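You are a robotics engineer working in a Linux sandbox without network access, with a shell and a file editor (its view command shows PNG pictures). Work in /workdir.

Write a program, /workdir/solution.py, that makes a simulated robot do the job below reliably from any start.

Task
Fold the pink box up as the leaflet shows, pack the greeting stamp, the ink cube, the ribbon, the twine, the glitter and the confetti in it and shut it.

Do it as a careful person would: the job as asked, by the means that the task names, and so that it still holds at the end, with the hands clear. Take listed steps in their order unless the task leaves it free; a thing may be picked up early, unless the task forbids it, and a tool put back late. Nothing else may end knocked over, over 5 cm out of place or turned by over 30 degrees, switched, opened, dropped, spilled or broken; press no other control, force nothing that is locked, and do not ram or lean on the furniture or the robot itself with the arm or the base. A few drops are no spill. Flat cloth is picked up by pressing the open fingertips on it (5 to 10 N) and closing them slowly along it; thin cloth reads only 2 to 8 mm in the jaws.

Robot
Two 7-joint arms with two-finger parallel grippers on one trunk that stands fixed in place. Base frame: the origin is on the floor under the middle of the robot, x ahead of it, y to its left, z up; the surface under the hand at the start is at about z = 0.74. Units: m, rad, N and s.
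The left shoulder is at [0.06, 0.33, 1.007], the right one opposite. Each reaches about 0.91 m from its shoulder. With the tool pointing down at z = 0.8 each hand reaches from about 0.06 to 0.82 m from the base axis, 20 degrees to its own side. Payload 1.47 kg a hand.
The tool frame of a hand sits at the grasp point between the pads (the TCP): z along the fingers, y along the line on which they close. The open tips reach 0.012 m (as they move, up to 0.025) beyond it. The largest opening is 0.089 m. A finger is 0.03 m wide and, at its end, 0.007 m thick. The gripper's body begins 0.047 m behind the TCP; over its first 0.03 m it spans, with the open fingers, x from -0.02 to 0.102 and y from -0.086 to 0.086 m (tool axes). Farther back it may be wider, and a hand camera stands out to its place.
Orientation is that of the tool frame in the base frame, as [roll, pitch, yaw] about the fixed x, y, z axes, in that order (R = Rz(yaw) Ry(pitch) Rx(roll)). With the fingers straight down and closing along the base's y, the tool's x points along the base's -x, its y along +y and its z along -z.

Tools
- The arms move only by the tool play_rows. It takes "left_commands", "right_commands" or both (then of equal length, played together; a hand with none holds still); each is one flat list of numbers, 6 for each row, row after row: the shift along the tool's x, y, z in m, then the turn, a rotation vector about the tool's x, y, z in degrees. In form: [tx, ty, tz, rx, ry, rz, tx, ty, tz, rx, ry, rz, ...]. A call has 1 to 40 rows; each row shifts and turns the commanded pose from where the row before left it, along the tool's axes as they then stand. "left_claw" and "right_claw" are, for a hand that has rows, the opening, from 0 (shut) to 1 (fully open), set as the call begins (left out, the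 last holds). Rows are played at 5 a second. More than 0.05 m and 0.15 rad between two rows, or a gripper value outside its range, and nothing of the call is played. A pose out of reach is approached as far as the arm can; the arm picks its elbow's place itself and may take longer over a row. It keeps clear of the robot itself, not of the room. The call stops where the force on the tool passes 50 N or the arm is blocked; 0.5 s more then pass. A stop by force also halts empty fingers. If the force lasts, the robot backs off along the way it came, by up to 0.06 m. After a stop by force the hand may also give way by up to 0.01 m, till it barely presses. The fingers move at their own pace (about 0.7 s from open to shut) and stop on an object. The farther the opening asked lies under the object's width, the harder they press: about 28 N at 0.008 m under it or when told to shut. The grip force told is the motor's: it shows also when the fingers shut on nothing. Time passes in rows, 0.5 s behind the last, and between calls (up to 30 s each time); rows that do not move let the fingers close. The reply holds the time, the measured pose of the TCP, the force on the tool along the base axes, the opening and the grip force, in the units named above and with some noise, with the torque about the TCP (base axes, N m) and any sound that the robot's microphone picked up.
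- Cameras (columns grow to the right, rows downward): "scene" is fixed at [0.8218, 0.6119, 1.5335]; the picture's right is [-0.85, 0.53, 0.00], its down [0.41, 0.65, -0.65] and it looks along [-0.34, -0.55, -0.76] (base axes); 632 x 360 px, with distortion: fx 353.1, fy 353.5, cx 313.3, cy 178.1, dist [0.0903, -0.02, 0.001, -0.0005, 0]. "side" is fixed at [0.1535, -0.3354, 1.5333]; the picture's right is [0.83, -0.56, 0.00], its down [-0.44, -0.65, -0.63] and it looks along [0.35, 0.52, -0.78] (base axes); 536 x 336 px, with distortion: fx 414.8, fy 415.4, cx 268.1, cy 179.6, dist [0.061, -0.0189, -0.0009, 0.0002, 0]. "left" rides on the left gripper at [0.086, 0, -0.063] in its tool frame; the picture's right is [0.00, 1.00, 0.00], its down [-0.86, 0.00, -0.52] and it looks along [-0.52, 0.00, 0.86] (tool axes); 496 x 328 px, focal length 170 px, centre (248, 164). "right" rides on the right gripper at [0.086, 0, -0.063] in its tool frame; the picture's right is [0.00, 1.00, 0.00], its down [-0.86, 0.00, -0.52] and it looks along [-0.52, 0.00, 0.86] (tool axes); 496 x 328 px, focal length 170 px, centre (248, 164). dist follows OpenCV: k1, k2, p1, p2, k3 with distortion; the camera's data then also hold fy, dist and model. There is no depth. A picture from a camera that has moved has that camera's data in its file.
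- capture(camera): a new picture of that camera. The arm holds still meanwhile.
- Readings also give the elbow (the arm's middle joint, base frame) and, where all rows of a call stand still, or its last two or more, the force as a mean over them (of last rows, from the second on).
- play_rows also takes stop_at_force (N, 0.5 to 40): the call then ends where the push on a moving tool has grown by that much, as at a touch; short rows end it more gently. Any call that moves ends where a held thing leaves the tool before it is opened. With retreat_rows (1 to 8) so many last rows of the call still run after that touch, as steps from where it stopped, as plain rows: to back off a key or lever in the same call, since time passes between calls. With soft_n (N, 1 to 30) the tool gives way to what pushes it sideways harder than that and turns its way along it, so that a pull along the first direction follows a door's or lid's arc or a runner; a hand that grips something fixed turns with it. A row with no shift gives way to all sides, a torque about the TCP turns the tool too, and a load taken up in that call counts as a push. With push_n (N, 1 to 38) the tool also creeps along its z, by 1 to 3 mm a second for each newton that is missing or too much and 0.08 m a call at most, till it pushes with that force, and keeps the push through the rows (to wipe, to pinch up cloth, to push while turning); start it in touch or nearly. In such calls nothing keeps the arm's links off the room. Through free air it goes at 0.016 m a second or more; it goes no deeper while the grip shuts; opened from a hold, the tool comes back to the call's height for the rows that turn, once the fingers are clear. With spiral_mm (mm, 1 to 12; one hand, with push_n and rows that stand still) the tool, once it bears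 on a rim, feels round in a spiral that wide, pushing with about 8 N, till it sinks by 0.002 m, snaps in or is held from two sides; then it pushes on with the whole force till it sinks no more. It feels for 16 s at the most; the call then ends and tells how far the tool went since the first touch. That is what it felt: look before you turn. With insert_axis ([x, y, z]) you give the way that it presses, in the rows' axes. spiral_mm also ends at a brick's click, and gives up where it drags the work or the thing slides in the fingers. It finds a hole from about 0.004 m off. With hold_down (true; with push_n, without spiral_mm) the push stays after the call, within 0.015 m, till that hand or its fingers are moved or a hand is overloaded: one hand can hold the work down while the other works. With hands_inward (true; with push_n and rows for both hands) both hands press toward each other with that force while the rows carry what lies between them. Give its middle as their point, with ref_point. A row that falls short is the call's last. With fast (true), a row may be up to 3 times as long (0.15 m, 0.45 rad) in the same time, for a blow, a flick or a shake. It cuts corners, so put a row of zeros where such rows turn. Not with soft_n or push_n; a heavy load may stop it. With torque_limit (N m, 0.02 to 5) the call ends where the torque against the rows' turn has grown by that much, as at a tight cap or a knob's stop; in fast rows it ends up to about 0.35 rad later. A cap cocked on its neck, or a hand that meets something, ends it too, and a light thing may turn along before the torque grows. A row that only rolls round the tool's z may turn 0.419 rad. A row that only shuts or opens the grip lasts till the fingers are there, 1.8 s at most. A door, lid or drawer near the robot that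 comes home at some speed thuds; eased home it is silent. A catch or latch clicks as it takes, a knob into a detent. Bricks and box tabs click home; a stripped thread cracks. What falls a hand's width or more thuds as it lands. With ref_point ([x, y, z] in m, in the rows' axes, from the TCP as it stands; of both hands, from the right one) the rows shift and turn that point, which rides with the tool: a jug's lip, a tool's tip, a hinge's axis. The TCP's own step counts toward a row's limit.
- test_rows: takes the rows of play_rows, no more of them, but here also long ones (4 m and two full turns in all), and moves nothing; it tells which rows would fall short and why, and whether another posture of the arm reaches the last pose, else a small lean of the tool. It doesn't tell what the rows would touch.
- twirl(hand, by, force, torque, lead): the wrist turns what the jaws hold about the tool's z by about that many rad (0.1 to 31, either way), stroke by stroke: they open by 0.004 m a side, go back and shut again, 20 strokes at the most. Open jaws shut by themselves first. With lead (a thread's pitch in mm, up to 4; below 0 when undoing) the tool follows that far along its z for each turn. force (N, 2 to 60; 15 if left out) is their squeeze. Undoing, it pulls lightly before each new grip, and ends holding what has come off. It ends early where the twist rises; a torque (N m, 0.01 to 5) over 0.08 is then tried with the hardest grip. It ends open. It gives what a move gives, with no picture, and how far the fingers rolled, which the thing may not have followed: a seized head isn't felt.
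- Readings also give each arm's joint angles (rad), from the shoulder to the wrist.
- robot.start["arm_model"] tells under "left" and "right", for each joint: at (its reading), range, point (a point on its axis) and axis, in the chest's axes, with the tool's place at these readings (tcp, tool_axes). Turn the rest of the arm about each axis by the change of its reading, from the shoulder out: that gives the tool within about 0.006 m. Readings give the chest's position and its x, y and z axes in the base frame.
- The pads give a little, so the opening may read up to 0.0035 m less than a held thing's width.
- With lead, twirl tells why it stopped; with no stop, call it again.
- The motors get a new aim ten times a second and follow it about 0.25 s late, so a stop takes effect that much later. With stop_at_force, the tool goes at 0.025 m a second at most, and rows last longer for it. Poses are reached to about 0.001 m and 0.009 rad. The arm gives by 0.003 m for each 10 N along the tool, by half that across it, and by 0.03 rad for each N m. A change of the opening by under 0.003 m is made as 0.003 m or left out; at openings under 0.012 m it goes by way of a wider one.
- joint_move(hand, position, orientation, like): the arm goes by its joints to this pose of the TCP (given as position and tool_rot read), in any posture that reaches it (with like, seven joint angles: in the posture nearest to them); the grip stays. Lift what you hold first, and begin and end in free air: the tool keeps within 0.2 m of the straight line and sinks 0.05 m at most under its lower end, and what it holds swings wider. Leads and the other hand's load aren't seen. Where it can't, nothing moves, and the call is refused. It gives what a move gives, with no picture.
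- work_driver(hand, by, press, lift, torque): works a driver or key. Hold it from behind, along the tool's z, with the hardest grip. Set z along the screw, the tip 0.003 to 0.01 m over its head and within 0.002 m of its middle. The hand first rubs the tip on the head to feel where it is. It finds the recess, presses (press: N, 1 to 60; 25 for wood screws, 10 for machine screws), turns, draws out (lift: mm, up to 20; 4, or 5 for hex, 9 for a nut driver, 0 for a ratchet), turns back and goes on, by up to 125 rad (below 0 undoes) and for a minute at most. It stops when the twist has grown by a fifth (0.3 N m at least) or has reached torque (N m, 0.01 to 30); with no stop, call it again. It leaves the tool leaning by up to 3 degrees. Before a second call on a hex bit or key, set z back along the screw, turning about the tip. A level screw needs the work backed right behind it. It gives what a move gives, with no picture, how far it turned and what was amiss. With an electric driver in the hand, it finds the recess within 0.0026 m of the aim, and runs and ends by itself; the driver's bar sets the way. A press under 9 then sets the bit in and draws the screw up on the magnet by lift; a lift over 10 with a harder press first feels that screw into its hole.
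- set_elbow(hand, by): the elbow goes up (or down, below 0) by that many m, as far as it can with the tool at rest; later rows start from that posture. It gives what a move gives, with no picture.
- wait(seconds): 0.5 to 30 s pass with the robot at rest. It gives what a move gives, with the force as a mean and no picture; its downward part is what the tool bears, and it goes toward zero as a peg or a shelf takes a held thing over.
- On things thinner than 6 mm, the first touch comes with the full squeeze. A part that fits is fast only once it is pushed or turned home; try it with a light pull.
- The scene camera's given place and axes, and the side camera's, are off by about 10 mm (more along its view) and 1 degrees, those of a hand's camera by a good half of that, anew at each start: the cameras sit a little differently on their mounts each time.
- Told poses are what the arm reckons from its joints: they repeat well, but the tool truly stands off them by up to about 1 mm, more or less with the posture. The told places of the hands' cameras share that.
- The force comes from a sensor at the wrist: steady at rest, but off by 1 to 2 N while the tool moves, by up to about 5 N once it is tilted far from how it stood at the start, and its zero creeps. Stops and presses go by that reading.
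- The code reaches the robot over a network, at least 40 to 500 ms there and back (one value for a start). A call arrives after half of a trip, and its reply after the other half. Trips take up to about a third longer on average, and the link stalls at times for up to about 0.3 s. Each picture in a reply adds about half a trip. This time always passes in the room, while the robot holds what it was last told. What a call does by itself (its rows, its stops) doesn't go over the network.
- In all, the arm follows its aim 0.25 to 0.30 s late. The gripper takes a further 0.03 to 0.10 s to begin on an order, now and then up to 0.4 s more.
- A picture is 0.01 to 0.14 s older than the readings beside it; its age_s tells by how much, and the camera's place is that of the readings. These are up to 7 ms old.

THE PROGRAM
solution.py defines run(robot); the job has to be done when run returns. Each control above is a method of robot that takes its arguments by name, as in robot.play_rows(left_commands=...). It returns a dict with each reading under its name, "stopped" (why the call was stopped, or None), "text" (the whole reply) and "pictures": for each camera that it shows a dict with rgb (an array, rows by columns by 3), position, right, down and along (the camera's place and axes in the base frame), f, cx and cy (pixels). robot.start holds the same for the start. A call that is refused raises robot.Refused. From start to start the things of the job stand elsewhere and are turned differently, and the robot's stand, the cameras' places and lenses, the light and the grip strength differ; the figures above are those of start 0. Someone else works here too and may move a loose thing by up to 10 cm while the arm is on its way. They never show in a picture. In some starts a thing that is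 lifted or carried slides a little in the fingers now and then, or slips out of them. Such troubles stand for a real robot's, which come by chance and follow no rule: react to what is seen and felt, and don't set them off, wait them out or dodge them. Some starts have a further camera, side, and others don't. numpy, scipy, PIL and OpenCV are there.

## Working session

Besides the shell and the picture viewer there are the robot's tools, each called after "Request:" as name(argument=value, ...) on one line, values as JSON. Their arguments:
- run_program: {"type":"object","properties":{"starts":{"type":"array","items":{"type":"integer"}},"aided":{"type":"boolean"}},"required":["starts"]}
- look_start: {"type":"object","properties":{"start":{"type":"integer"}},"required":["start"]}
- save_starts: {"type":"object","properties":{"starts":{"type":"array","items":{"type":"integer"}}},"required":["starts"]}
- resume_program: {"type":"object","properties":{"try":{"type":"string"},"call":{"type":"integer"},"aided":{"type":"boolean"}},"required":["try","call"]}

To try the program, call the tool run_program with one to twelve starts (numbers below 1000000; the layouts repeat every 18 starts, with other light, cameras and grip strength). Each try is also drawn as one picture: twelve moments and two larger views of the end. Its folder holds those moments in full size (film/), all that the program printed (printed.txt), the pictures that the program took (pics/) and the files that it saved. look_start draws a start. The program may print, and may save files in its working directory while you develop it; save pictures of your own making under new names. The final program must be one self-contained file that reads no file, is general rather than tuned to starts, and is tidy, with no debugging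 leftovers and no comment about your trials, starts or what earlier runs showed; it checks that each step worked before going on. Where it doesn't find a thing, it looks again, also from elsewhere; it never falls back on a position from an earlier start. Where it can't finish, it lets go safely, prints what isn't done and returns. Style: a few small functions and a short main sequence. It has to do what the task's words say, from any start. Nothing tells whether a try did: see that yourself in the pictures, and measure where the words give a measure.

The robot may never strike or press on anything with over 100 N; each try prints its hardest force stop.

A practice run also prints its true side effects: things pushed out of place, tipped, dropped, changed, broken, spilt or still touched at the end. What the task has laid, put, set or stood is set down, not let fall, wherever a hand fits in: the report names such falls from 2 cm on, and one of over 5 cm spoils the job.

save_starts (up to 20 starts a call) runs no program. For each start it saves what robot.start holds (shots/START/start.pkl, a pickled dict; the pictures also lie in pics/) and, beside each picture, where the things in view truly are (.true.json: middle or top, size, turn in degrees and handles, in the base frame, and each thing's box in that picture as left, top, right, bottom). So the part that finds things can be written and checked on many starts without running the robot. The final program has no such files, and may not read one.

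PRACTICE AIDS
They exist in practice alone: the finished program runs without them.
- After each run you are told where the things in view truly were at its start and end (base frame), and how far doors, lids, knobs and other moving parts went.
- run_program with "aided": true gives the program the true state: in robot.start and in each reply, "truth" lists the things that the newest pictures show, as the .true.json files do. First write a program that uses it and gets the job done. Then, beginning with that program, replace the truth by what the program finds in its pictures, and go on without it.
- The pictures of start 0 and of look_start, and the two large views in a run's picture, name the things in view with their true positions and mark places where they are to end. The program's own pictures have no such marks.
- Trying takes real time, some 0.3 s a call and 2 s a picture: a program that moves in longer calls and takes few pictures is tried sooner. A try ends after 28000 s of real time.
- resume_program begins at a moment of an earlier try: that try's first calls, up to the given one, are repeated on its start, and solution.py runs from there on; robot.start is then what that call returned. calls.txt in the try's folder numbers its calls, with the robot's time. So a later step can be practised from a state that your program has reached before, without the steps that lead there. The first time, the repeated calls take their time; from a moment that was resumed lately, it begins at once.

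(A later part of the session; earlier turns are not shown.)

```bash
cd /workdir; cat src/e_place.py src/f_fold.py
```

```text
# ---------------------------------------------------------------- finding the blank and making room for it

SURVEY = [{LEFT: (400, 300, 1120, 200), RIGHT: (400, -50, 1100, 180)},
          {LEFT: (450, 220, 1000, 270), RIGHT: (500, -150, 1000, 90)},
          {LEFT: (550, 320, 1020, 0), RIGHT: (520, 0, 1020, 0)},
          {LEFT: (500, 400, 1070, 80), RIGHT: (480, 60, 960, -80)}]
MOUNTS = {(hand, i): 6 if i < 3 else 0.6 for hand in HANDS for i in range(6)}
MIDDLE = np.array([0, 45, 0])

# What a stage needs: the place that suits the arms, the front line that must lie on the table, and
# the right half of the outline that the card and the fingers sweep.
FOLDING = (462, 187, -86), -105, [(105, -185), (175, -125), (175, 120), (145, 220), (90, 290), (0, 290)]
ON_LID = (393, 187, -86), 40, [(115, -75), (115, 60), (165, 170), (165, 220), (150, 315), (0, 325)]
PACKING = (405, 180, -86), -78, [(115, -75), (115, 120), (110, 280), (0, 290)]


def survey_poses(rig, station):
    return {hand: rig.local((np.array(at[:3], float), tool(at[3]))) for hand, at in SURVEY[station].items()}


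def survey(rig):
    """Find the blank and its surroundings, and how the cameras sit on the hands."""
    for hand, pose in survey_poses(rig, 0).items():
        rig.jump(hand, pose)
    for _ in range(3):
        views = []
        for station in range(len(SURVEY)):
            rig.travel(survey_poses(rig, station))
            views += [rig.view(hand) for hand in HANDS]
        box = search(views[:2], rig.box, range(0, 360, 20))
        box = fit(views, box, {'x': 50, 'y': 50, 'yaw': 10, **MOUNTS}, (6, 6, 3, 3, 1.5, 1.5, 1.5))
        if misfit(views, box) < 0.05:
            rig.box, rig.table = {**box, 'yaw': wrap(box['yaw'] + 86) - 86}, Table(views, box)
            if rig.table.board is not None:
                return
    raise Failed('the flat box or the board with the supplies was not found')


def on_table(places, points):
    """Box-frame points in the base frame, for any array of places (x, y, yaw)."""
    x, y, yaw = np.moveaxis(np.asarray(places, float)[..., None], -2, 0)
    u, v = np.asarray(points, float).T[:2]
    return np.stack([x + u * cos(yaw) - v * sin(yaw), y + u * sin(yaw) + v * cos(yaw)], -1)


def place_of(box):
    return np.array([box[k] for k in PLACE])


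def place_cost(table, stage, places):
    ideal, front, half = stage
    board, tall, _ = table.room(on_table(places, rim_points(half + mirrored(half)[::-1])))
    edge = table.room(on_table(places, [(-102, front), (102, front)]))[2]
    cramped = np.maximum(10 - np.minimum(board, tall), 0).max(-1) + np.maximum(-edge, 0).max(-1)
    return (((places - np.array(ideal)) / [30, 25, 7]) ** 2).sum(-1) + 4 * cramped


def best_place(table, stage):
    places = np.array(list(product(range(330, 520, 5), range(150, 320, 5), range(-94, -68, 2))))
    return places[place_cost(table, stage, places).argmin()]


def about(places, point):
    """Places told by another point of the box instead of its origin."""
    return np.concatenate([on_table(places, [point])[..., 0, :], places[..., 2:]], -1)


def slide_way(start, ends, count):
    """Places along straight strokes, the blank turning about its middle."""
    start, ends = about(start, MIDDLE), about(ends, MIDDLE)
    return about(start + (ends - start)[..., None, :] * np.linspace(0, 1, count)[:, None], -MIDDLE)


def edge_grips():
    """Pairs of opposite points on the blank's edge, the left hand's first."""
    pairs = [((-149, y), (149, y)) for y in (20, -40)] + [((x, -165), (x, 275)) for x in (-15, 15)]
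    return [np.array(pair[::order], float) for pair in pairs for order in (1, -1)]


def stance_suits(table, hand, grip, stance, way):
    """For each stroke, whether the hand can follow its point of the grip."""
    (mine, other), (side, lean) = grip[::-SIGN[hand]], stance
    out = (mine - other) / np.linalg.norm(mine - other)
    across = np.array([-out[1], out[0]])
    finger = on_table(way, [mine + out * a + across * b for a in (0, 16) for b in (-15, 15)])
    body = on_table(way, [mine + out * 55, mine + across * (side * 105 + lean), mine - across * side * 40])
    wrists = on_table(way, [mine + out * 7 + across * 260 * sin(lean), other]) - SHOULDER[hand][:2]
    arm, neighbour = np.moveaxis(wrists, -2, 0)
    reach = np.linalg.norm(arm, axis=-1)
    nearest = arm * np.clip((arm * neighbour).sum(-1) / reach ** 2, 0, 1)[..., None]
    bearing = heading(np.moveaxis(arm, -1, 0))
    uncrossed = SIGN[hand] * wrap(heading(np.moveaxis(neighbour, -1, 0)) - bearing) > 0
    board, _, edge = table.room(finger)
    return ((board.min(-1) > 6) & (edge.min(-1) > 5) & (table.room(body)[1].min(-1) > 15)
            & (reach > 230) & (reach < 695) & (np.abs(wrap(way[..., 2] + heading(side * across) - bearing)) < 145)
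            & uncrossed & (np.linalg.norm(neighbour - nearest, axis=-1) > 165)).all(-1)


def plan_stroke(table, start, goal):
    """The two-handed stroke that brings the blank nearest to goal: its end, grip and stances."""
    offsets = product(range(-120, 121, 20), range(-40, 201, 20), np.linspace(0, start[2] - goal[2], 13))
    ends = about(about(goal, MIDDLE) + np.array(list(offsets)), -MIDDLE)
    hull = cv2.convexHull(np.vstack(list(SLABS.values()))[:, :2].astype(np.float32))[:, 0]
    room = np.minimum(*table.room(on_table(slide_way(start, ends, 13), rim_points(hull, 30)))[:2]).min(-1)
    ends = ends[(room >= np.minimum(room[:, :1] - 2, 15)).all(1)]
    ways, miss = slide_way(start, ends, 13), np.linalg.norm((ends - goal) * [1, 1, 8], axis=1)
    stances, best, least = [(side, lean) for lean in (0, 16, -16) for side in (1, -1)], None, np.inf
    for grip in edge_grips():
        suits = np.array([[stance_suits(table, hand, grip, s, ways) for s in stances] for hand in HANDS])
        misses = np.where(suits.any(1).all(0), miss, np.inf)
        if misses.min(initial=np.inf) < least - 1:
            least, i = misses.min(), misses.argmin()
            best = ends[i], grip, {hand: stances[k] for hand, k in zip(HANDS, suits[..., i].argmax(1))}
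    if least > np.linalg.norm((start - goal) * [1, 1, 8]) - 5:
        raise Failed('there is no room to move the flat box')
    return best


def moved_to(rig, pose, place):
    """A box-frame pose, carried along as the box goes to another place."""
    origin, B = box_frame(dict(zip(PLACE, place)))
    return rig.local((origin + B @ pose[0], B @ pose[1]))


def slide_blank(rig, end, grip, stances):
    """Clamp the blank's edges between the outer pads of both hands and slide it, the fingers off the table."""
    points = dict(zip(HANDS, np.insert(grip, 2, 0, 1)))
    across = (points[RIGHT] - points[LEFT]) / np.linalg.norm(grip[1] - grip[0])

    def beside(hand, gap, z):
        out, (side, lean) = SIGN[hand] * across, stances[hand]
        R = rot(np.cross(Z, out), 6) @ tool(heading(out) + 90 * side, lean, heading(out) + 90)
        return tip_at(points[hand] + out * gap + (z + 15 * sin(abs(lean))) * Z, R, 44, out)

    rig.travel({hand: beside(hand, 7, 110) for hand in HANDS}, dict.fromkeys(HANDS, 44))
    if rig.look(HANDS) > 10:
        return
    rig.move({hand: [beside(hand, 7, z) for z in (110, 14, 7)] for hand in HANDS})
    floor = {hand: rig.touch(hand, beside(hand, 7, -4)) - 5 for hand in HANDS}

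    def both(*way, **options):
        rig.move({hand: [beside(hand, gap, floor[hand] + z) for gap, z in way] for hand in HANDS}, **options)

    both((7, 0), (-5, 0), (-5, 0), (-5, 0), (-5, 4), step=3)
    if (rig.force(RIGHT) - rig.force(LEFT)) @ across > 4:
        start = place_of(rig.box)
        way = slide_way(start, end, int(np.abs((end - start) / [12, 12, 3]).max()) + 3)
        rig.move({hand: [moved_to(rig, beside(hand, -5, floor[hand] + 4), p) for p in way] for hand in HANDS})
        rig.box.update(zip(PLACE, end))
    both((-2, 2), (6, 2), (6, 130))


def place_blank(rig):
    """Bring the blank to where both hands can work on it, its front towards the robot."""
    for _ in range(9):
        goal, here = best_place(rig.table, FOLDING), place_of(rig.box)
        if place_cost(rig.table, FOLDING, here) < place_cost(rig.table, FOLDING, goal) + 1.5 or (
                np.abs(here - goal) < [6, 6, 2]).all():
            return
        slide_blank(rig, *plan_stroke(rig.table, here, goal))
        rig.travel(survey_poses(rig, 2))
        rig.look(HANDS)
    raise Failed('the flat box could not be moved into place')


# ---------------------------------------------------------------- folding

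def other(hand):
    return LEFT if hand == RIGHT else RIGHT


def corner_at(point, R):
    """The pose with the lowest corner of the shut fingers at point."""
    down = -np.sign(R[2, :2]) * (np.abs(R[2, :2]) > 0.02)
    return tip_at(point - R[:, :2] @ (down * [15, 7]), R)


def expect(rig, name, low, high):
    if not low <= rig.box[name] <= high:
        raise Failed(f'the {name} stands at {rig.box[name]:.0f} degrees')


def hold_card(rig, hand, spot, R, ready):
    """Press the card on the table with one hand, while the other waits at `ready` and watches."""
    above = [corner_at(np.array([*spot, z]), R) for z in (110, 14, 8, -4)]
    for _ in range(3):
        rig.approach({hand: above[0], other(hand): ready}, {hand: 0})
        rig.go(hand, above[:3])
        rig.touch(hand, above[3], 3)
        rig.bear_down(hand)
        if rig.look([other(hand)]) < 15:
            return
        rig.let_up(hand)
    raise Failed('the box could not be held down')


def lift_edge(rig, hand, finger, out, length, force, opening):
    """Press a fingertip against the edge of a flat panel and swing it up, then take it lower and stand it upright.

    finger(r, z) is the pose with the finger's face r from the hinge and its tip z over the table.
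    """
    rig.go(hand, [finger(length + 7, z) for z in (70, 12, 6)], opening)
    floor = rig.touch(hand, finger(length + 7, -4)) - 5
    r = length - force / 1.7
    rig.go(hand, [finger(length + 7, floor), finger(r, floor)], step=4)
    r -= np.clip((force + 1 - out @ rig.force(hand)) / 1.7, -2, 3)
    rig.go(hand, [finger(r * cos(a), floor + r * sin(a) + 3 * min(a / 8, 1))
                  for a in (0, 2, 4, 6, 9, 12, 16, 20, 25, 30, 36, 42, 48, 55)])
    rig.go(hand, [finger(0.8 * length, 0.8 * length), finger(length + 7, 20), finger(length + 7, floor + 3)], step=12)
    rig.go(hand, [finger((length - 4) * cos(a), floor + max(length * sin(a) - 11, 2)) for a in range(13, 91, 7)], step=6)


def raise_side(rig, hand):
    out = SIGN[hand] * X
    R = tool(90, 4, heading(out))

    def finger(r, z):
        return tip_at(out * (101.5 + r) + z * Z, R, 62, out)

    lift_edge(rig, hand, finger, out, 47.5, 12, 62)
    rig.go(hand, [finger(*p) for p in ((-11.5, 34), (-21.5, 33), (-28, 29), (-32, 24))], step=12)
    rig.dwell(4)
    rig.go(hand, [finger(*p) for p in ((-1.5, 40), (23.5, 44), (33.5, 80))], step=15)
    rig.go(hand, [finger(50, 120)])


def bend_ear(rig, hand, out, crease):
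    """Swing an ear in with one finger; to crease it, shut the jaws over it and the side."""
    inward = -SIGN[hand] * X
    hinge = -101.5 * inward + 63.3 * out + 8 * Z

    def pad(a):
        return (38 * (cos(a) * out + sin(a) * inward) - 1.5 * (cos(a) * inward - sin(a) * out)
                - 7 * inward * np.clip((100 - a) / 20, 0, 1))

    def pose(a, opening=49):
        return tip_at(hinge + pad(a), tool(90), opening, inward, -15 * out[1])

    def sweep(a, b):
        rig.go(hand, [pose(k) for k in np.linspace(a, b, abs(b - a) // 12 + 2)], 49)

    rig.go(hand, [shifted(pose(-42), 70 * Z), pose(-42)], 49)
    sweep(-42, 125 if crease else 100)
    for a in (142, 158, 172, 150) if crease else ():
        gap = pad(a) @ inward + 1.5
        rig.go(hand, [pose(a, gap)] * 2, gap)
    sweep(*((125, 80) if crease else (100, 30)))
    rig.nudge(hand, 70 * Z)


def fold_side(rig, hand):
    """One side up and its ears in. The front ear is left to spring against the front wall."""
    s, side = SIGN[hand], hand + ' side'
    ready = tip_at([s * 130, 0, 130], tool(90))
    hold_card(rig, other(hand), (-s * 62, 0), tool(90 + 90 * s, 16, 90 + 90 * s), ready)
    for _ in range(3):
        raise_side(rig, hand)
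        rig.look([hand], {side: (80, 50, 25, 0)})
        if rig.box[side] > 60:
            break
    expect(rig, side, 60, 100)
    bend_ear(rig, hand, Y, True)
    bend_ear(rig, hand, -Y, False)
    rig.let_up(other(hand))
    rig.go(hand, [ready])
    rig.look(HANDS, {hand + ' back ear': (90, 45, 0, 90), hand + ' front ear': (50, 50, 50, 0)})
    expect(rig, hand + ' back ear', 65, 125)
    expect(rig, hand + ' front ear', 25, 80)


def start_front_crease(rig):
    """Lift the box by its sides and tip it on its nose, which bends the front panel up a little.

    The left hand keeps its side and holds the box down.
    """
    grips = {LEFT: tip_at([-101.5, -3, 16], tool(90, 32, 90), 3), RIGHT: tip_at([101.5, -3, 14], tool(90, 18, 90), 3)}
    rig.jump(LEFT, shifted(grips[LEFT], [-4, 0, 130]), [-0.5, 0.3, 0.6, 1.85, -0.15, 1.55])
    rig.approach({hand: shifted(grips[hand], [4 * s, 0, 100]) for hand, s in SIGN.items()}, dict.fromkeys(HANDS, 36))
    rig.move({hand: [shifted(grips[hand], [4 * s, 0, z]) for z in (70, 0)] for hand, s in SIGN.items()})
    rig.move({hand: [grips[hand]] * 2 for hand in HANDS}, dict.fromkeys(HANDS, 12))
    grips[LEFT] = shifted(grips[LEFT], (rig.touch(LEFT, shifted(grips[LEFT], -12 * Z)) - 12) * Z)
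    rig.move({hand: [grips[hand]] * 3 for hand in HANDS}, dict.fromkeys(HANDS, 0))

    def held(hand, flare, pitch, lift=3):
        flared = turned(grips[hand], np.array([SIGN[hand] * 101.5, 0, 1.5]), Y, SIGN[hand] * flare)
        return shifted(turned(flared, np.array([0, -66.6, 1.5]), X, pitch), lift * Z)

    way = [(0, 0), (7, 0), (14, 0), (21, 3), *((28, a) for a in range(7, 43, 7)), (25, 49), (21, 55), (14, 55),
           (7, 55), (0, 55), *((0, a) for a in range(49, 0, -7)), (0, 0, 0)]
    rig.move({hand: [held(hand, *w) for w in way] for hand in HANDS})
    rig.grip(RIGHT, 40)
    rig.nudge(RIGHT, 130 * Z, rows=4)
    rig.pressing[LEFT] = -12 * Z
    rig.nudge(LEFT, -12 * Z, rows=3)
    rig.keep_pushing(LEFT, 28)
    rig.box.update({'left side': 90, 'left front ear': 78, 'front wall': 14})


def roll_front(rig):
    """With shut fingers, roll the front panel up, over the ears and down inside, and hold it there."""
    def finger(y, z, lean):
        return tip_at([15, y, z], rot(X, lean) @ tool(0, 2, 0))

    def rolled(a):
        lean, r, top = np.interp(a, [80, 120], [15, 0]), np.interp(a, [70, 110], [32, 38]), np.clip(a - 12, 0, 97)
        off = 1.5 + 7 * abs(cos(a + lean))
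        return finger(-65 + 6.6 * sin(top) + r * sin(a) - off * cos(a),
                      48 + 6.6 * cos(top) + r * cos(a) + off * sin(a), lean)

    rig.jump(RIGHT, finger(-187, 140, 15), [2.3, 0.5, -1.2, 2.1, 0.4, 0.8])
    rig.go(RIGHT, [finger(-187, 100, 15)], 0)
    rig.look([RIGHT], {'front wall': (17, 0)})
    rig.go(RIGHT, [finger(-187, 100, 15), finger(-187, 8, 15)])
    rig.go(RIGHT, [finger(y, z, 15) for y, z in ((-171, 8), (-147, 36), (-127, 56), (-102, 76))] + [rolled(0)], step=12)
    rig.go(RIGHT, [rolled(a) for a in range(0, 101, 10)])
    for _ in range(4):
        rig.go(RIGHT, [rolled(a) for a in (90, 80, 90, 100, 110, 100, 90, 100, 110)])  # the ears slip under the fold
        if not rig.go(RIGHT, [rolled(a) for a in range(110, 161, 5)], stop_at_force=12):
            break
        rig.go(RIGHT, [rolled(a) for a in (120, 110, 100)])
    else:
        raise Failed('an ear is in the way of the inner wall')
    rig.dwell(2)
    rig.box.update({'front wall': 90, 'wall top': 95, 'inner wall': 45, 'right side': 90,
                    'left front ear': 90, 'right front ear': 90})
    rig.look(HANDS)
    for y, z, lean in ((-44, 12, -4), (-45, 5, -12), (-48, 1, -16)):
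        rig.go(RIGHT, [finger(y + 7 * cos(lean), z + 7 * sin(lean), lean)], step=3)
    rig.pressing[RIGHT] = -11 * Z
    rig.nudge(RIGHT, -6 * Z)
    rig.keep_pushing(RIGHT, 25)


def lock_front(rig):
    """Pinch the inner wall to the front wall at its foot, then press its tabs into their slots."""
    R = tool(180, 8, 180)

    def jaws(y, z, opening):
        return tip_at([-81, y, z], R, opening, -Y, 15)

    rig.let_up(LEFT, 30)
    rig.nudge(LEFT, [-100, -40, 110] * np.ones(3))
    rig.jump(LEFT, shifted(jaws(-73, 200, 46), -110 * X))
    rig.go(LEFT, [shifted(jaws(-73, 95, 46), -15 * X)], 46)
    rig.look([LEFT])
    for _ in range(3):
        rig.go(LEFT, [jaws(-73, z, 46) for z in (80, 80, 80, 14, 8)], 46)
        floor = rig.touch(LEFT, jaws(-73, -2, 46)) - 1.7
        for opening in (27, 22, 17, 12, 7, 0):
            rig.go(LEFT, [jaws(-68.1, floor, max(opening, 12))] * 3, opening)
        rig.grip(LEFT, 20)
        rig.go(LEFT, [jaws(-73, floor + 1, 30)] * 2, 30)
        rig.nudge(LEFT, 65 * Z)
        rig.go(LEFT, [tip_at([-81, -61, z], R, along=15) for z in (62, 58)], 0)
        rig.touch(LEFT, tip_at([-81, -61, 40], R, along=15), 3)
        for _ in range(4):
            if rig.clicks < 2:
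                rig.nudge(LEFT, -2.5 * Z)
        rig.nudge(LEFT, 30 * Z)
        if rig.clicks >= 2:
            break
    rig.go(LEFT, [tip_at([-170, -60, 170], R)])
    rig.let_up(RIGHT)
    rig.box.update({'wall top': 80, 'inner wall': 98})
    if rig.clicks < 2:
        raise Failed('the tabs did not click into their slots')


def take_front_wall(rig, pitch):
    """Grip the front wall with the left hand. Gives the hand's pose for any pitch of the tray."""
    grip = tip_at([-44, -63.3, 9], tool(0, 25, 180), 9, along=-15)

    def pose(a, lift=0):
        return shifted(turned(grip, BACK_HINGE, X, -a), lift * Z)

    for _ in range(3):
        rig.approach({LEFT: backed(pose(pitch), 110)}, {LEFT: 40})
        rig.go(LEFT, [backed(pose(pitch), 110), pose(pitch)])
        rig.grip(LEFT, 0)
        if 6 < rig.opening(LEFT) < 15:
            return pose
        rig.grip(LEFT, 40)
        rig.go(LEFT, [backed(pose(pitch), 110)])
    raise Failed('the front wall could not be gripped')


def drag_box(rig, grip, stage):
    end, start = best_place(rig.table, stage), place_of(rig.box)
    way = np.linspace(start, end, int(np.abs((end - start) / [20, 20, 3]).max()) + 2)
    rig.go(LEFT, [moved_to(rig, grip, place) for place in way])
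    rig.box.update(zip(PLACE, end))


def raise_back_wall(rig):
    """Stand the tray up on its back wall. It then rests tilted, on the lid."""
    rig.travel({RIGHT: tip_at([160, -60, 170], tool(0))})
    rig.jump(LEFT, tip_at([-100, -63, 170], tool(0, 25, 180)))
    pose = take_front_wall(rig, 0)
    drag_box(rig, pose(0, 2), ON_LID)
    rig.go(LEFT, [pose(a, 2) for a in range(8, 89, 8)])
    rig.dwell(3)
    rig.go(LEFT, [pose(a, 1) for a in range(80, 47, -8)])
    rig.grip(LEFT, 35)
    rig.go(LEFT, [backed(pose(48), 80)])
    rig.box.update({'on lid': 1, 'back wall': 39})


def crease_lid_panel(rig, hand, name, place, R, force, fold, rest):
    """Swing a wing or the flap up with shut fingers and over to `fold`, from where it springs to `rest`."""
    _, out, distance, _ = PANELS[name]
    hinge = out * distance + place

    def finger(r, z, aside=0):
        return tip_at(hinge + out * r + z * Z + aside * X + 7 * R[:, 1] * np.sign(R[:, 1] @ out), R,
                      along=15 * np.sign(-R[2, 0]) * (abs(R[2, 0]) > 0.02))

    def over(a):
        return finger(27 * cos(a) + 1.5 * sin(a), 1.5 + 27 * sin(a) - 1.5 * cos(a), -20 * out[1])

    for _ in range(3):
        lift_edge(rig, hand, finger, out, 38, force, 0)
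        rig.go(hand, [over(a) for a in np.linspace(90, fold, (fold - 90) // 9 + 2)], step=6)
        rig.dwell(3)
        rig.go(hand, [over(a) for a in np.linspace(fold, rest + 25, 6)])
        rig.nudge(hand, 20 * Z, rows=5)
        rig.go(hand, [finger(-25, 100)])
        rig.look([hand], {name: range(rest, 0, -10)})
        if rig.box[name] > rest - 9:
            break
    expect(rig, name, rest - 15, rest + 25)


def crease_lid(rig):
    rig.travel({LEFT: tip_at([-130, 150, 200], tool(90, 10, 180)), RIGHT: tip_at([190, -40, 200], tool(45))})
    hold_card(rig, LEFT, (-45, 192), tool(180, 16, 180), tip_at([150, 195, 130], tool(90)))
    crease_lid_panel(rig, RIGHT, 'right wing', 195 * Y, rot(X, 14) @ tool(90, 2, 180), 12, 176, 95)
    rig.let_up(LEFT)
    hold_card(rig, RIGHT, (15, 170), tool(270, 28, 0), tip_at([-150, 195, 130], tool(90)))
    crease_lid_panel(rig, LEFT, 'left wing', 195 * Y, tool(90, 2, 0), 12, 171, 95)
    rig.travel({LEFT: tip_at([-60, 290, 100], tool(180, 8, 180))})
    crease_lid_panel(rig, LEFT, 'flap', -22 * X, rot(X, 2) @ tool(180, 8, 180), 15, 108, 60)
    rig.let_up(RIGHT)


def set_tray_down(rig):
    rig.move({LEFT: [tip_at([-100, 200, 200], tool(90, 10, 180))],
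              RIGHT: [tip_at([170, 120, 170], tool(270, 10, 0)), tip_at([190, -60, 170], tool(270))]})
    rig.look([LEFT], {'back wall': (36, 28, 46)})
    pitch = rig.box['back wall']
    pose = take_front_wall(rig, pitch)
    rig.go(LEFT, [pose(a) for a in np.linspace(pitch, 0, 7)])
    rig.box['on lid'] = 0
    drag_box(rig, pose(0, 1), PACKING)
    rig.go(LEFT, [pose(0)] * 2, 35)
    rig.go(LEFT, [backed(pose(0), 110)])
    rig.look([LEFT], {'back wall': (36, 28, 46)})
```

```bash
cd /workdir; cat dev.py x_slip.py build.py sm.py; for n in 72 74 77 78 79 81 82 85 87 88; do echo == $n; grep -E "DROP|FALLEN" runs/055_start$n/log.txt | cut -c1-220; done
```

```text
# ================= development harness
import pickle, zlib, base64, time, traceback
LOG=open('log.txt','w')
def log(*a): print(*a,file=LOG,flush=True)
f0=lambda v:','.join('%d'%round(x) for x in v)
SHORT={'pink box '+k:''.join(w[0] for w in k.replace('left wing','l l w').replace('right wing','r l w').replace('flap','l f').split()) for k in PANELS}
class Dev(Rig):
    def __init__(s,robot,n=0):
        s.n=n; s.T={}; s.ang={}; s.q={}; s.pos={}; s.cpu=time.process_time()
        if 'left_position' not in robot.start:
            robot.start.update(robot.wait(seconds=0.5)); s.n+=1
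        Rig.__init__(s,robot); s.truth(robot.start)
    def true_place(s):
        t=s.T.get('pink box')
        if not t: return None
        c=np.array(t['centre'])*1000; a=t['yaw']
        if (t['tilt'] or 0)>5:
            if 'pink box back wall' not in s.now: return None
            c=np.array(s.T['pink box back wall']['pivot'])*1000-rot(Z,a)@[0,66.6,0]
        return np.array([c[0],c[1],a])
    def off(s):
        p=s.true_place()
        if p is None or 'pink box' not in s.now: return ''
        d=rot(Z,-s.box['yaw'])@[p[0]-s.box['x'],p[1]-s.box['y'],0]; t=s.T['pink box']['tilt']
        return '[%s|%d%s]'%(f0(d[:2]),round(wrap(p[2]-s.box['yaw'])),' t%d'%t if t else '')
    def truth(s,r):
        o=[]; s.now=set()
        for t in sorted(r.get('truth',[]),key=lambda t:t['name']):
            s.T[t['name']]=t; s.now.add(t['name'])
            if 'now' in t:
                k=''.join(w[0] for w in t['name'].split()[2:])
                if abs(t['now']-s.ang.get(k,0))>2.5: s.ang[k]=t['now']; o.append('%s=%.0f'%(k,t['now']))
            elif t['name'] in ITEMS:
                c=np.array(t['centre'])*1000
                if t['name'] in s.pos and np.linalg.norm(c-s.pos[t['name']])>3: o.append('%s(%s)'%(t['name'][:3],f0(s.local((c,np.eye(3)))[0])))
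                if t['name'] not in s.pos or np.linalg.norm(c-s.pos[t['name']])>3: s.pos[t['name']]=c
        return ' '.join(o)
    def call(s,name,**a):
        s.n+=1; Rig.call(s,name,**a); o=[str(s.n)]
        for h in HANDS:
            if h+'_commands' in a or a.get('hand')==h:
                p,R=s.local(s.measured(h)); e=p-s.pose(h)[0]; q=np.array(s.last[h+'_joint angles'])
                o+=[h[0].upper(),f0(p+R[:,2]*tip_length(s.opening(h)))]
                if name=='play_rows' and np.linalg.norm(e)>2.5 and not s.last['stopped']: o.append('e'+f0(e))
                an=np.degrees(np.linalg.norm(turn_between(R,s.pose(h)[1])))
                if name=='play_rows' and an>3 and not s.last['stopped']: o.append('a%d'%an)
                if np.linalg.norm(s.force(h))>2.5: o.append('F'+f0(s.force(h)))
                if h+'_claw' in a: o.append('w%.0f'%s.opening(h))
                if np.abs(q-s.q.get(h,99))[:6].max()>0.6: s.q[h]=q; o.append('q'+','.join('%.1f'%x for x in q))
        if name=='wait': o.append('wait')
        o.append(s.truth(s.last)); off=s.off()
        if off and off!=getattr(s,'lastoff',0): o.append(off); s.lastoff=off
        extra=[l[:130] for l in s.last['text'].split('\n') if l and not l.startswith(('left_','right_','chest','time_s','stops so far')) and 'allow a turn' not in l and 'changed by as much' not in l]
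        if s.last['stopped']: o.append('STOP' if 'stop_at_force' in a and 'limit' not in s.last['stopped'] else 'STOP '+s.last['stopped'][:70]); extra=[l for l in extra if not l.startswith('stopped')]
        log(' '.join(x for x in o+extra if x))
    def view(s,camera):
        r=s.robot.capture(camera=camera); s.n+=1; s.pend=getattr(s,'pend','')[-30:]+' %d%s %s'%(s.n,camera[0].upper(),s.truth(r))
        v=View(camera,r['pictures'][camera],s.colours.get(camera)); s.colours[camera]=v.table; s.seen=(getattr(s,'seen',[])+[v])[-2:]
        pickle.dump((camera,dict(r['pictures'][camera]),dict(s.box),dict(s.ang),s.true_place(),dict(s.T),v.table),open('shot_%03d.pkl'%s.n,'wb'))
        return v
    def look(s,hands,angles=None):
        t=time.process_time()
        if getattr(type(s.robot),'mock',0):
            for k,v in (angles or {}).items(): s.box[k]=v[0]
            return 0
        try: d=Rig.look(s,hands,angles)
        except Failed: log('  LOOK FAILED',s.pend,s.off(),'mis %.3f'%misfit(s.seen[-len(hands):],s.box)); s.pend=''; raise
        log('  look',s.pend,'d%.0f'%d,s.off(),'mis %.3f'%misfit(s.seen[-len(hands):],s.box),*['%s:%.0f'%(k,s.box[k]) for k in angles or {}],'%.1fs'%(time.process_time()-t)); s.pend=''; s.lastoff=s.off()
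        return d
    def save(s,k):
        d={a:v for a,v in s.__dict__.items() if a not in('robot','last','table','seen','shots')}; d['table']=s.table and s.table.__dict__
        open('state_%d.pkl'%k,'wb').write(zlib.compress(pickle.dumps(d)))
_sight=sight
def sight(rig,view,name,middle,radius):
    r=_sight(rig,view,name,middle,radius)
    if radius<100 or not r: log('  sight',rig.n,name[:4],r and name in rig.T and (f0((r[0]-np.array(rig.T[name]['centre'])*1000)[:2]),round(r[0][2]-740),round(wrap(4*(r[1]-rig.T[name]['yaw']))/4) if ITEMS[name][2] else ''))
    return r
def run(robot):
    rig=Dev(robot,RESUME_CALL); first=RESUME_STEP
    if STATE:
        n=rig.n; d=pickle.loads(zlib.decompress(base64.b64decode(STATE))); t=d.pop('table'); rig.__dict__.update(d); rig.box.setdefault('packed',0); rig.n=n; rig.truth(robot.start)
        rig.table=Table.__new__(Table); rig.table.__dict__.update(t)
    for k,(name,step) in list(enumerate(STEPS.items()))[first:LAST_STEP+1]:
        rig.save(k); log('== %d %s (call %d, t=%.0f) at %s'%(k,name,rig.n,rig.last['time_s'],f0(place_of(rig.box))),rig.off())
        try: step(rig)
        except Exception as e:
            log('FAILED',repr(e),'' if isinstance(e,Failed) else traceback.format_exc()); print('FAILED',k,name,e,'call',rig.n)
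            for c in ('scene','left','right'): robot.capture(camera=c)
            return
    rig.save(k+1); log('== end (call %d, t=%.0f)'%(rig.n,rig.last['time_s']),rig.off()); print('DONE')
_match=match_fallen
def match_fallen(rig,views,name,middle):
    r=_match(rig,views,name,middle); t=rig.T.get(name)
    log('  FALLEN',rig.n,name[:4],f0(middle),'%.2f'%r[0],r[2:],t and (f0(r[1]-np.array(t['centre'])*1000-9.5*Z),'true',f0(rig.spot(np.array(t['centre'])*1000)),t['tilt'],t['yaw']))
    return r

_put_in=put_in; _done=set(); _rng=None
def put_in(rig,name,width,tilt):
    global _rng
    _rng=_rng or np.random.default_rng(int(rig.box['x']*1000))
    if name in _done or _rng.random()<0.55: _done.add(name); return _put_in(rig,name,width,tilt)
    _done.add(name); R=tool(270,tilt,270); at=lambda x,y,z: tip_at([x, y, z + 15 * sin(abs(tilt))], R, width)
    p,Q=rig.pose(RIGHT); rig.go(RIGHT,[(np.array([*p[:2],at(0,0,62)[0][2]]),Q)])
    u=_rng.random(); X0,Y0=ITEMS[name][4]
    if u<0.12:
        rig.go(RIGHT,[shifted(rig.pose(RIGHT),(np.array([190,3,0])-p)*[1,1,0]*_rng.uniform(0.2,0.8))]); x,y=rig.pose(RIGHT)[0][:2]
    else:
        x=_rng.uniform(82,122) if u<0.7 else _rng.uniform(X0,85); y=3 if x>60 or X0>59 else np.interp(x,[X0,60],[Y0,3])
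        rig.travel({RIGHT:at(190,3,62)}); rig.go(RIGHT,[at(x,y,62)])
    rig.grip(RIGHT,FULL_OPENING); rig.parted=rig.point([x+_rng.uniform(-55,25),y,0]); rig.dwell(1)
    t=rig.T[name]; log('DROP',name,rig.n,'from %d,%d'%(x,y),f0(rig.spot(np.array(t['centre'])*1000)),t['tilt'],t['yaw'])
    return False
"build.py [RUN STEP] [last=N] [extra.py]"
import sys,glob,base64,zlib,pickle
a=[x for x in sys.argv[1:] if not x.endswith('.py') and not x.startswith('last=')]
last=int(([x[5:] for x in sys.argv if x.startswith('last=')] or [99])[0])
s=''.join(open(f).read() for f in sorted(glob.glob('src/*.py')))+open('dev.py').read()
for x in sys.argv[1:]:
    if x.endswith('.py'): s+=open(x).read()
st,k,n=None,0,0
if a:
    run=sorted(glob.glob('runs/'+a[0]+'*'))[-1]; k=int(a[1]); raw=open(f'{run}/state_{k}.pkl','rb').read(); st=base64.b64encode(raw); n=pickle.loads(zlib.decompress(raw))['n']
    print('resume',run,'call',n)
open('solution.py','w').write(s+f'\nRESUME_STEP,RESUME_CALL,LAST_STEP={k},{n},{last}\nSTATE={st!r}\n')
"sm.py RUN: short account of each start"
import sys,glob,re
for d in sorted(glob.glob('/workdir/runs/%s*'%sys.argv[1])):
    try: L=open(d+'/log.txt').read().split('\n')
    except OSError: print(d,'no log'); continue
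    out=[]
    for l in L:
        m=re.match(r'== (\w+) .*\(call (\d+), t=(\d+)\)(?: at (\S+))?',l)
        if m: out.append('|%s@%s'%(m[1],m[2])+(' '+m[4] if m[1] in('1','2','8','10') else '')); continue
        n=l.split()[0] if l.strip() else ''
        if 'FAILED' in l or 'limit' in l or 'reach' in l or 'thud' in l or 'blocked' in l: out.append('\n   !'+l[:170]+'\n'); continue
        m=re.match(r'\s+look (.*) d(\d+) (?:\[(-?\d+),(-?\d+)\|(-?\d+).*\])? ?mis (\S+)(.*) \S+s',l)
        if m:
            n=re.findall(r'(\d+)[LR]',m[1])[-1]
            if int(m[2])>7 or float(m[6])>0.07 or (m[3] and (max(abs(int(m[3])),abs(int(m[4])))>3 or abs(int(m[5]))>1)): out.append('look%s:d%s[%s,%s|%s]%s'%(n,m[2],m[3],m[4],m[5],m[6]))
            if m[7].strip(): out.append('('+''.join(w[0] if w[0].isalpha() and ':' not in w else w[0]+w[w.find(':')+1:] for w in m[7].split())+')')
            continue
        if 'sight' in l and ('None' in l or any(abs(int(x))>5 for x in re.findall(r"'(-?\d+),(-?\d+)'",l)[0:1] for x in x)): out.append(re.sub(r'\s+',' ',l)); continue
        for f in re.findall(r' F(-?\d+),(-?\d+),(-?\d+)',l):
            if max(abs(int(f[0])),abs(int(f[1])))>19 or abs(int(f[2]))>33: out.append('%s:F%s'%(n,','.join(f)))
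        if 'left the tool' in l: out.append(n+':left')
    print('##',d.split('_')[-1],' '.join(out))
== 72
DROP ink cube 272 from 92,3 86,2,20 90 4.0
  FALLEN 280 ink  416,79,740 0.50 (96, (0, 180)) ('-1,-1,0', 'true', '86,2,20', 90, 4.0)
  FALLEN 299 ink  392,19,740 0.77 (6, None) ('1,-1,0', 'true', '166,-26,9', 0, 4.0)
DROP ribbon 328 from 2,-9 3,-9,31 0 -21.0
  FALLEN 336 ribb 393,215,740 0.34 (12, (0, 180)) ('65,80,-2', 'true', '3,-9,31', 0, -21.0)
  FALLEN 344 ribb 393,215,740 0.34 (0, (0, 180)) ('67,78,-2', 'true', '3,-9,31', 0, -21.0)
  FALLEN 352 ribb 393,215,740 0.35 (0, (0, 180)) ('67,80,-2', 'true', '3,-9,31', 0, -21.0)
  FALLEN 360 ribb 393,215,740 0.35 (12, (0, 180)) ('65,80,-2', 'true', '3,-9,31', 0, -21.0)
  FALLEN 376 ribb 460,256,778 0.36 (12, (0, 180)) ('66,78,-2', 'true', '2,-9,31', 0, -21.0)
  FALLEN 392 ribb 461,255,778 0.34 (12, (0, 180)) ('67,77,-2', 'true', '2,-9,31', 0, -21.0)
DROP confetti 441 from 77,3 78,17,31 0 -122.0
  FALLEN 449 conf 413,120,740 0.46 (156, (0, 180)) ('4,-6,-8', 'true', '78,17,31', 0, -122.0)
  FALLEN 461 conf 432,97,772 0.41 (0, (0, 180)) ('-3,-5,-8', 'true', '78,17,31', 0, -122.0)
  FALLEN 473 conf 425,98,772 0.45 (84, (0, 180)) ('-4,-5,-6', 'true', '77,17,31', 0, -122.0)
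  FALLEN 492 conf 393,18,740 0.54 (0, None) ('-3,-1,0', 'true', '144,-25,9', 0, -113.0)
== 74
DROP ink cube 272 from 109,3 176,19,9 0 -78.0
  FALLEN 280 ink  440,119,740 0.80 (12, None) ('2,-1,0', 'true', '176,19,9', 0, -78.0)
DROP twine 327 from 77,3 77,0,27 49 146.0
  FALLEN 335 twin 440,80,740 0.65 (84, (0, 180)) ('2,0,2', 'true', '77,0,27', 49, 146.0)
  FALLEN 354 twin 413,18,740 0.60 (0, None) ('4,0,0', 'true', '147,-26,9', 0, 135.0)
== 77
DROP greeting stamp 266 from 37,-7 36,-7,12 0 6.0
  FALLEN 274 gree 396,149,740 0.70 (6, None) ('1,2,0', 'true', '36,-7,12', 0, 6.0)
DROP ribbon 319 from 113,3 121,3,24 90 7.0
  FALLEN 327 ribb 407,142,740 0.53 (96, (0, 180)) ('0,1,0', 'true', '121,3,24', 90, 7.0)
  FALLEN 346 ribb 393,39,740 0.66 (0, None) ('-1,0,0', 'true', '166,-22,9', 180, -28.0)
DROP confetti 411 from 109,3 65,-20,12 0 -1.0
  FALLEN 419 conf 409,128,740 0.78 (0, None) ('41,-118,-2', 'true', '65,-20,12', 0, -1.0)
== 78
DROP greeting stamp 254 from 108,3 113,-1,14 90 -1.0
  FALLEN 262 gree 445,88,740 0.36 (90, None) ('-75,36,-4', 'true', '113,-1,14', 90, -1.0)
  FALLEN 278 gree 366,103,759 0.48 (-90, (90, 270)) ('60,41,3', 'true', '113,-1,14', 90, -1.0)
  FALLEN 290 gree 501,108,766 0.35 (-90, (90, 270)) ('61,36,3', 'true', '113,-1,14', 90, -1.0)
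  FALLEN 302 gree 502,103,766 0.37 (-90, (90, 270)) ('62,35,3', 'true', '113,-1,14', 90, -1.0)
  FALLEN 314 gree 503,102,766 0.39 (90, None) ('69,38,-4', 'true', '113,-1,14', 90, -1.0)
  FALLEN 326 gree 510,105,759 0.44 (-90, (90, 270)) ('62,35,3', 'true', '113,-1,14', 90, -1.0)
DROP ink cube 343 from 92,3 82,12,20 90 -4.0
  FALLEN 351 ink  444,128,740 0.52 (84, (0, 180)) ('0,-3,0', 'true', '82,12,20', 90, -4.0)
  FALLEN 370 ink  417,20,740 0.77 (0, None) ('2,-2,0', 'true', '163,-25,9', 0, 2.0)
DROP ribbon 399 from 109,3 155,-6,24 90 -2.0
  FALLEN 407 ribb 445,109,740 0.39 (84, (0, 180)) ('2,-1,0', 'true', '155,-6,24', 90, -2.0)
  FALLEN 426 ribb 417,21,740 0.66 (0, None) ('1,-1,0', 'true', '152,-27,9', 180, -12.0)
  FALLEN 438 ribb 416,28,759 0.69 (0, None) ('0,-2,0', 'true', '152,-27,9', 180, -12.0)
  FALLEN 450 ribb 415,27,759 0.64 (0, None) ('1,-1,0', 'true', '152,-27,9', 180, -12.0)
  FALLEN 462 ribb 416,28,759 0.68 (0, None) ('0,-2,0', 'true', '152,-27,9', 180, -12.0)
  FALLEN 474 ribb 415,27,759 0.66 (0, None) ('1,-1,0', 'true', '152,-27,9', 180, -12.0)
== 79
DROP ribbon 290 from 64,3 64,1,12 0 -149.0
  FALLEN 298 ribb 409,156,740 0.81 (0, None) ('-2,-1,0', 'true', '64,1,12', 0, -149.0)
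== 81
DROP greeting stamp 267 from 99,3 66,1,12 180 -176.0
  FALLEN 275 gree 411,118,740 0.62 (6, None) ('1,0,0', 'true', '66,1,12', 180, -176.0)
DROP ribbon 320 from 85,3 42,2,22 153 -159.0
  FALLEN 328 ribb 410,143,740 0.76 (132, (0, 180)) ('0,-2,1', 'true', '42,2,22', 153, -159.0)
  FALLEN 347 ribb 390,19,740 0.63 (0, None) ('0,1,0', 'true', '129,-28,9', 180, 159.0)
== 82
DROP greeting stamp 273 from 95,3 88,3,17 90 -179.0
  FALLEN 281 gree 411,96,740 0.52 (6, (90, 270)) ('0,-1,0', 'true', '88,3,17', 90, -179.0)
  FALLEN 300 gree 388,19,740 0.48 (6, (90, 270)) ('2,0,0', 'true', '147,-27,14', 90, -178.0)
  FALLEN 319 gree 388,19,740 0.59 (6, (90, 270)) ('1,-1,0', 'true', '136,-25,14', 90, -178.0)
  FALLEN 338 gree 388,19,740 0.55 (6, (90, 270)) ('1,-2,0', 'true', '135,-25,14', 90, -177.0)
  FALLEN 357 gree 388,19,740 0.56 (6, (90, 270)) ('1,-2,0', 'true', '135,-25,14', 90, -178.0)
== 85
DROP twine 332 from 116,3 172,5,9 180 -124.0
  FALLEN 340 twin 414,80,740 0.65 (0, None) ('0,1,0', 'true', '172,5,9', 180, -124.0)
DROP glitter 369 from 82,3 396,157,17 0 70.0
  FALLEN 377 glit 406,158,740 0.35 (12, (0, 180)) ('-212,325,8', 'true', '396,157,17', 0, 70.0)
  FALLEN 396 glit 387,25,740 0.59 (0, None) ('-187,216,-8', 'true', '396,157,17', 0, 70.0)
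== 87
DROP greeting stamp 267 from 116,3 135,-25,9 180 -135.0
  FALLEN 275 gree 416,58,740 0.59 (42, None) ('0,1,0', 'true', '135,-25,9', 180, -135.0)
  FALLEN 287 gree 389,43,759 0.67 (42, None) ('0,0,0', 'true', '132,-26,9', 180, -135.0)
DROP confetti 390 from -59,26 64,-21,12 0 136.0
  FALLEN 398 conf 472,247,740 0.74 (0, None) ('66,109,0', 'true', '64,-21,12', 0, 136.0)
  FALLEN 410 conf 475,262,762 0.74 (0, None) ('65,110,0', 'true', '64,-21,12', 0, 136.0)
== 88
DROP greeting stamp 290 from 92,3 85,3,25 90 -58.0
  FALLEN 298 gree 415,87,740 0.46 (96, (0, 180)) ('2,-3,0', 'true', '85,3,25', 90, -58.0)
  FALLEN 317 gree 392,18,740 0.43 (96, None) ('-5,0,0', 'true', '167,-26,9', 0, -85.0)
```

```bash
cd /workdir; echo == 81; awk '/^DROP ribbon/{p=1} p' runs/055_start81/log.txt | cut -c1-170 | head -60; echo == 87; awk '/^DROP confetti/{p=1} p' runs/055_start87/log.txt | cut -c1-170 | head -60
```

```text
== 81
DROP ribbon 320 from 85,3 42,2,22 153 -159.0
321 R 6,-21,222 w89
323 R 74,-23,222 w89
325 R 71,25,222 w89
327 R 0,30,222 w89 q0.7,0.6,0.3,1.2,-0.2,1.4,0.9
  FALLEN 328 ribb 410,143,740 0.76 (132, (0, 180)) ('0,-2,1', 'true', '42,2,22', 153, -159.0)
329 R 44,2,90 w58
330 R 44,2,55
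331 R 44,2,24
332 R 44,2,22 STOP
333 R 45,2,27
334 R 45,2,25 w47
335 R 141,-25,94 q-0.6,0.3,1.3,2.5,0.6,0.3,-1.5 rib(138,-25,93)
336 R 139,-25,45 rib(137,-25,44)
337 R 140,-25,27 rib(138,-26,25) STOP
338 R 142,-25,30 w68 rib(129,-28,9)
339 R 143,-24,99
340 R 126,-46,222 w89 q-1.1,-0.2,1.9,1.9,0.2,1.2,-2.5
342 R 192,-53,222 w89
344 R 198,-2,222 w89
346 R 124,2,222 w89
  FALLEN 347 ribb 390,19,740 0.63 (0, None) ('0,1,0', 'true', '129,-28,9', 180, 159.0)
348 R 129,-27,90 w68
349 R 129,-28,55 q-1.7,-0.4,2.5,2.1,0.3,0.8,-2.5
350 R 130,-28,10
351 R 129,-28,4 STOP
352 R 129,-28,10
353 R 129,-28,7 F0,0,3 w50 gre(10,-16,13) ink(4,32,13) [6,7|-4]
354 R 129,-29,62 gre(10,-17,67) ink(5,31,66) rib(131,-29,65) [7,5|-4 t1]
355 R 190,3,62 gre(70,7,67) ink(62,54,66) rib(192,4,65) [65,30|0 t1]
356 R -59,-22,62 q-1.7,-0.8,2.6,1.3,0.4,1.1,-2.4 gre(-180,-19,66) ink(-187,29,66) rib(-58,-22,65) [-184,4|0 t1]
357 R -59,-22,62 [-183,4|0 t1]
  look  328R  341R  343R  345R  347R  358R  d220 [18,-30|-7 t1] mis 0.084 0.6s
359 R 36,-87,63 e95,-65,0 q-1.9,-1.3,2.7,0.4,0.4,1.4,-2.3 gre(-85,-83,66) ink(-93,-36,66) rib(38,-85,66) [-89,-61|0 t1] right hand out of reach, approached as far as the 
FAILED Failed('the right hand did not get where it should') 
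== 87
DROP confetti 390 from -59,26 64,-21,12 0 136.0
391 R 12,-36,222 e6,-1,0 w89 q0.6,0.7,0.6,1.2,-0.4,1.4,-2.2
393 R 22,-2,222 w89
395 R 6,46,222 w89
397 R -11,11,222 w89
  FALLEN 398 conf 472,247,740 0.74 (0, None) ('66,109,0', 'true', '64,-21,12', 0, 136.0)
399 R -52,28,93 w50
400 R -54,28,60
401 R -54,28,24 ink(-2,25,12) STOP
402 R -53,26,101
403 R 4,-40,220 w89
405 R 19,-8,223 w89
407 R 4,40,223 w89
409 R -13,7,222 w89
  FALLEN 410 conf 475,262,762 0.74 (0, None) ('65,110,0', 'true', '64,-21,12', 0, 136.0)
411 R -54,27,95 w50
412 R -56,26,61 e-1,0,2
413 R -55,25,16
414 R -55,25,14 STOP
415 R -55,25,18
416 R -55,25,17 w40
417 R -54,26,65 gli(-55,27,61)
418 R -62,27,66 gli(-63,28,61)
  look  398R  404R  406R  408R  410R  419R  d3 [0,0|0] mis 0.046 0.2s
420 R -63,28,65
421 R -63,27,18 gli(-63,29,14)
422 R -63,28,17 STOP
423 R -63,27,18 w46 [-1,0|0]
424 R 191,-1,103 q0.5,0.1,0.4,2.2,-0.4,0.7,-1.9
== 11 shut the lid (call 424, t=836) at 438,211,-98 [-1,0|0]
425 L 0,266,171 w69 q0.0,0.8,0.4,1.1,-0.3,1.3,1.8 R 0,-89,123 w0 q0.9,0.6,0.4,1.6,-0.7,1.1,-1.3
  look  426L  427R  d4 [2,-1|1] mis 0.049 back wall:34 0.4s
428 R 3,-90,123 e3,-8,90 right hand out of reach, approached as far as the arm can: row 1 (row 1: the arm would meet the other arm; short by 0.003 m and 0.
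FAILED Failed('the right hand did not get where it should') 
```

```bash
cd /workdir; echo == 78; awk '/^DROP ribbon/{p=1} p' runs/055_start78/log.txt | cut -c1-170 | head -60; echo == 82; awk '/^DROP greeting/{p=1} p' runs/055_start82/log.txt | cut -c1-170 | head -50
```

```text
== 78
DROP ribbon 399 from 109,3 155,-6,24 90 -2.0
400 R 40,-22,221 w89 q-1.7,-0.5,2.4,1.5,0.3,1.3,-2.5
402 R 108,-22,223 w89
404 R 108,28,222 w89
406 R 35,28,222 w89
  FALLEN 407 ribb 445,109,740 0.39 (84, (0, 180)) ('2,-1,0', 'true', '155,-6,24', 90, -2.0)
408 R 156,-4,91 w68
409 R 156,-4,41
410 R 156,-5,24
411 R 155,-5,12
412 R 155,-5,20
413 R 155,-5,16 w48
414 R 139,-25,95 q-1.7,-0.2,2.3,2.3,1.3,0.7,-1.9 rib(143,-25,101)
415 R 140,-25,44 rib(144,-24,51)
416 R 140,-25,36 rib(144,-25,42) STOP
417 R 142,-25,39 w68 rib(152,-27,9)
418 R 144,-25,99
419 R 126,-50,222 w89 q-1.5,-0.2,2.3,1.9,0.1,1.2,-2.4
421 R 194,-50,221 w89
423 R 197,0,222 w89
425 R 124,-1,222 w89
  FALLEN 426 ribb 417,21,740 0.66 (0, None) ('1,-1,0', 'true', '152,-27,9', 180, -12.0)
427 R 154,-26,90 w68
428 R 152,-25,28 F0,0,4
429 R 152,-26,27 STOP
430 R 154,-26,99
431 R 118,-50,222 w89
433 R 187,-51,222 w89
435 R 189,-1,223 w89
437 R 116,-1,222 w89
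  FALLEN 438 ribb 416,28,759 0.69 (0, None) ('0,-2,0', 'true', '152,-27,9', 180, -12.0)
439 R 155,-26,90 w68
440 R 154,-26,28
441 R 154,-26,28 STOP
442 R 154,-27,99
443 R 119,-52,222 w89
445 R 188,-52,222 w89
447 R 191,-2,223 w89
449 R 117,-2,222 w89
  FALLEN 450 ribb 415,27,759 0.64 (0, None) ('1,-1,0', 'true', '152,-27,9', 180, -12.0)
451 R 154,-26,90 w68
452 R 152,-25,28 F0,0,3
453 R 153,-26,28 STOP
454 R 153,-26,100
455 R 118,-51,222 w89
457 R 187,-51,222 w89
459 R 189,-1,222 w89
461 R 117,-2,222 w89
  FALLEN 462 ribb 416,28,759 0.68 (0, None) ('0,-2,0', 'true', '152,-27,9', 180, -12.0)
463 R 155,-26,90 w68
464 R 153,-27,28 F0,0,3
465 R 153,-28,28 STOP
466 R 154,-27,99
467 R 118,-51,222 w89
469 R 188,-52,222 w89
471 R 190,-2,223 w89
473 R 118,-2,222 w89
  FALLEN 474 ribb 415,27,759 0.66 (0, None) ('1,-1,0', 'true', '152,-27,9', 180, -12.0)
475 R 153,-25,91 w68
476 R 152,-25,28 F0,0,3
== 82
DROP greeting stamp 273 from 95,3 88,3,17 90 -179.0
274 R 50,-20,222 w89 q0.6,0.3,0.5,1.6,-0.2,1.2,-2.2
276 R 119,-25,222 w89
278 R 119,26,223 w89
280 R 47,30,222 w89
  FALLEN 281 gree 411,96,740 0.52 (6, (90, 270)) ('0,-1,0', 'true', '88,3,17', 90, -179.0)
282 R 76,3,89 w54
283 R 77,4,56
284 R 77,4,18
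285 R 76,4,7
286 R 76,4,10
287 R 76,4,9 w45
288 R 140,-24,95 q-0.0,0.1,0.7,2.4,1.0,0.5,-1.8 gre(156,-26,94)
289 R 140,-25,46 gre(155,-27,46)
290 R 140,-26,17 gre(156,-27,17) STOP
291 R 143,-25,20 w64 gre(147,-27,14)
292 R 143,-25,98
293 R 127,-48,222 w88 q0.1,0.1,0.8,2.0,-0.1,1.1,-2.3
295 R 193,-52,222 w88
297 R 197,-2,222 w88
299 R 124,2,222 w88
  FALLEN 300 gree 388,19,740 0.48 (6, (90, 270)) ('2,0,0', 'true', '147,-27,14', 90, -178.0)
301 R 147,-26,90 w64
302 R 146,-25,31
303 R 147,-25,16 q-0.0,0.6,0.9,2.1,-0.7,0.8,-0.4
304 R 147,-25,3
305 R 146,-25,10
306 R 146,-25,6 w44
307 R 140,-25,95 q-0.8,0.7,1.4,2.5,-0.4,0.3,-0.8 gre(145,-25,102)
308 R 140,-24,45 gre(145,-24,51)
309 R 140,-24,10 gre(145,-25,16) STOP
310 R 142,-24,12 w64 gre(136,-25,14)
311 R 142,-25,98
312 R 126,-49,223 w89 q-0.4,0.7,1.7,1.9,-0.7,1.3,-1.8
314 R 194,-52,222 w89
316 R 196,-2,223 w89 q-1.0,-0.1,1.7,2.0,0.1,1.1,0.7
318 R 125,2,222 w89
  FALLEN 319 gree 388,19,740 0.59 (6, (90, 270)) ('1,-1,0', 'true', '136,-25,14', 90, -178.0)
320 R 137,-24,89 w64
321 R 136,-25,32 q-1.6,-0.5,2.4,2.1,0.5,0.7,-1.2
322 R 136,-25,16
323 R 136,-24,4
324 R 136,-25,10
325 R 136,-25,6 w44
326 R 140,-25,95 q-1.7,-0.1,2.4,2.4,1.2,0.6,-1.9 gre(143,-25,103)
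327 R 140,-25,45 gre(144,-26,53)
328 R 141,-25,10 gre(145,-25,17) STOP
329 R 143,-25,12 w64 gre(135,-25,14)
330 R 142,-26,97
331 R 127,-48,222 w89 q-1.4,-0.1,2.3,2.0,0.1,1.1,-2.4
```

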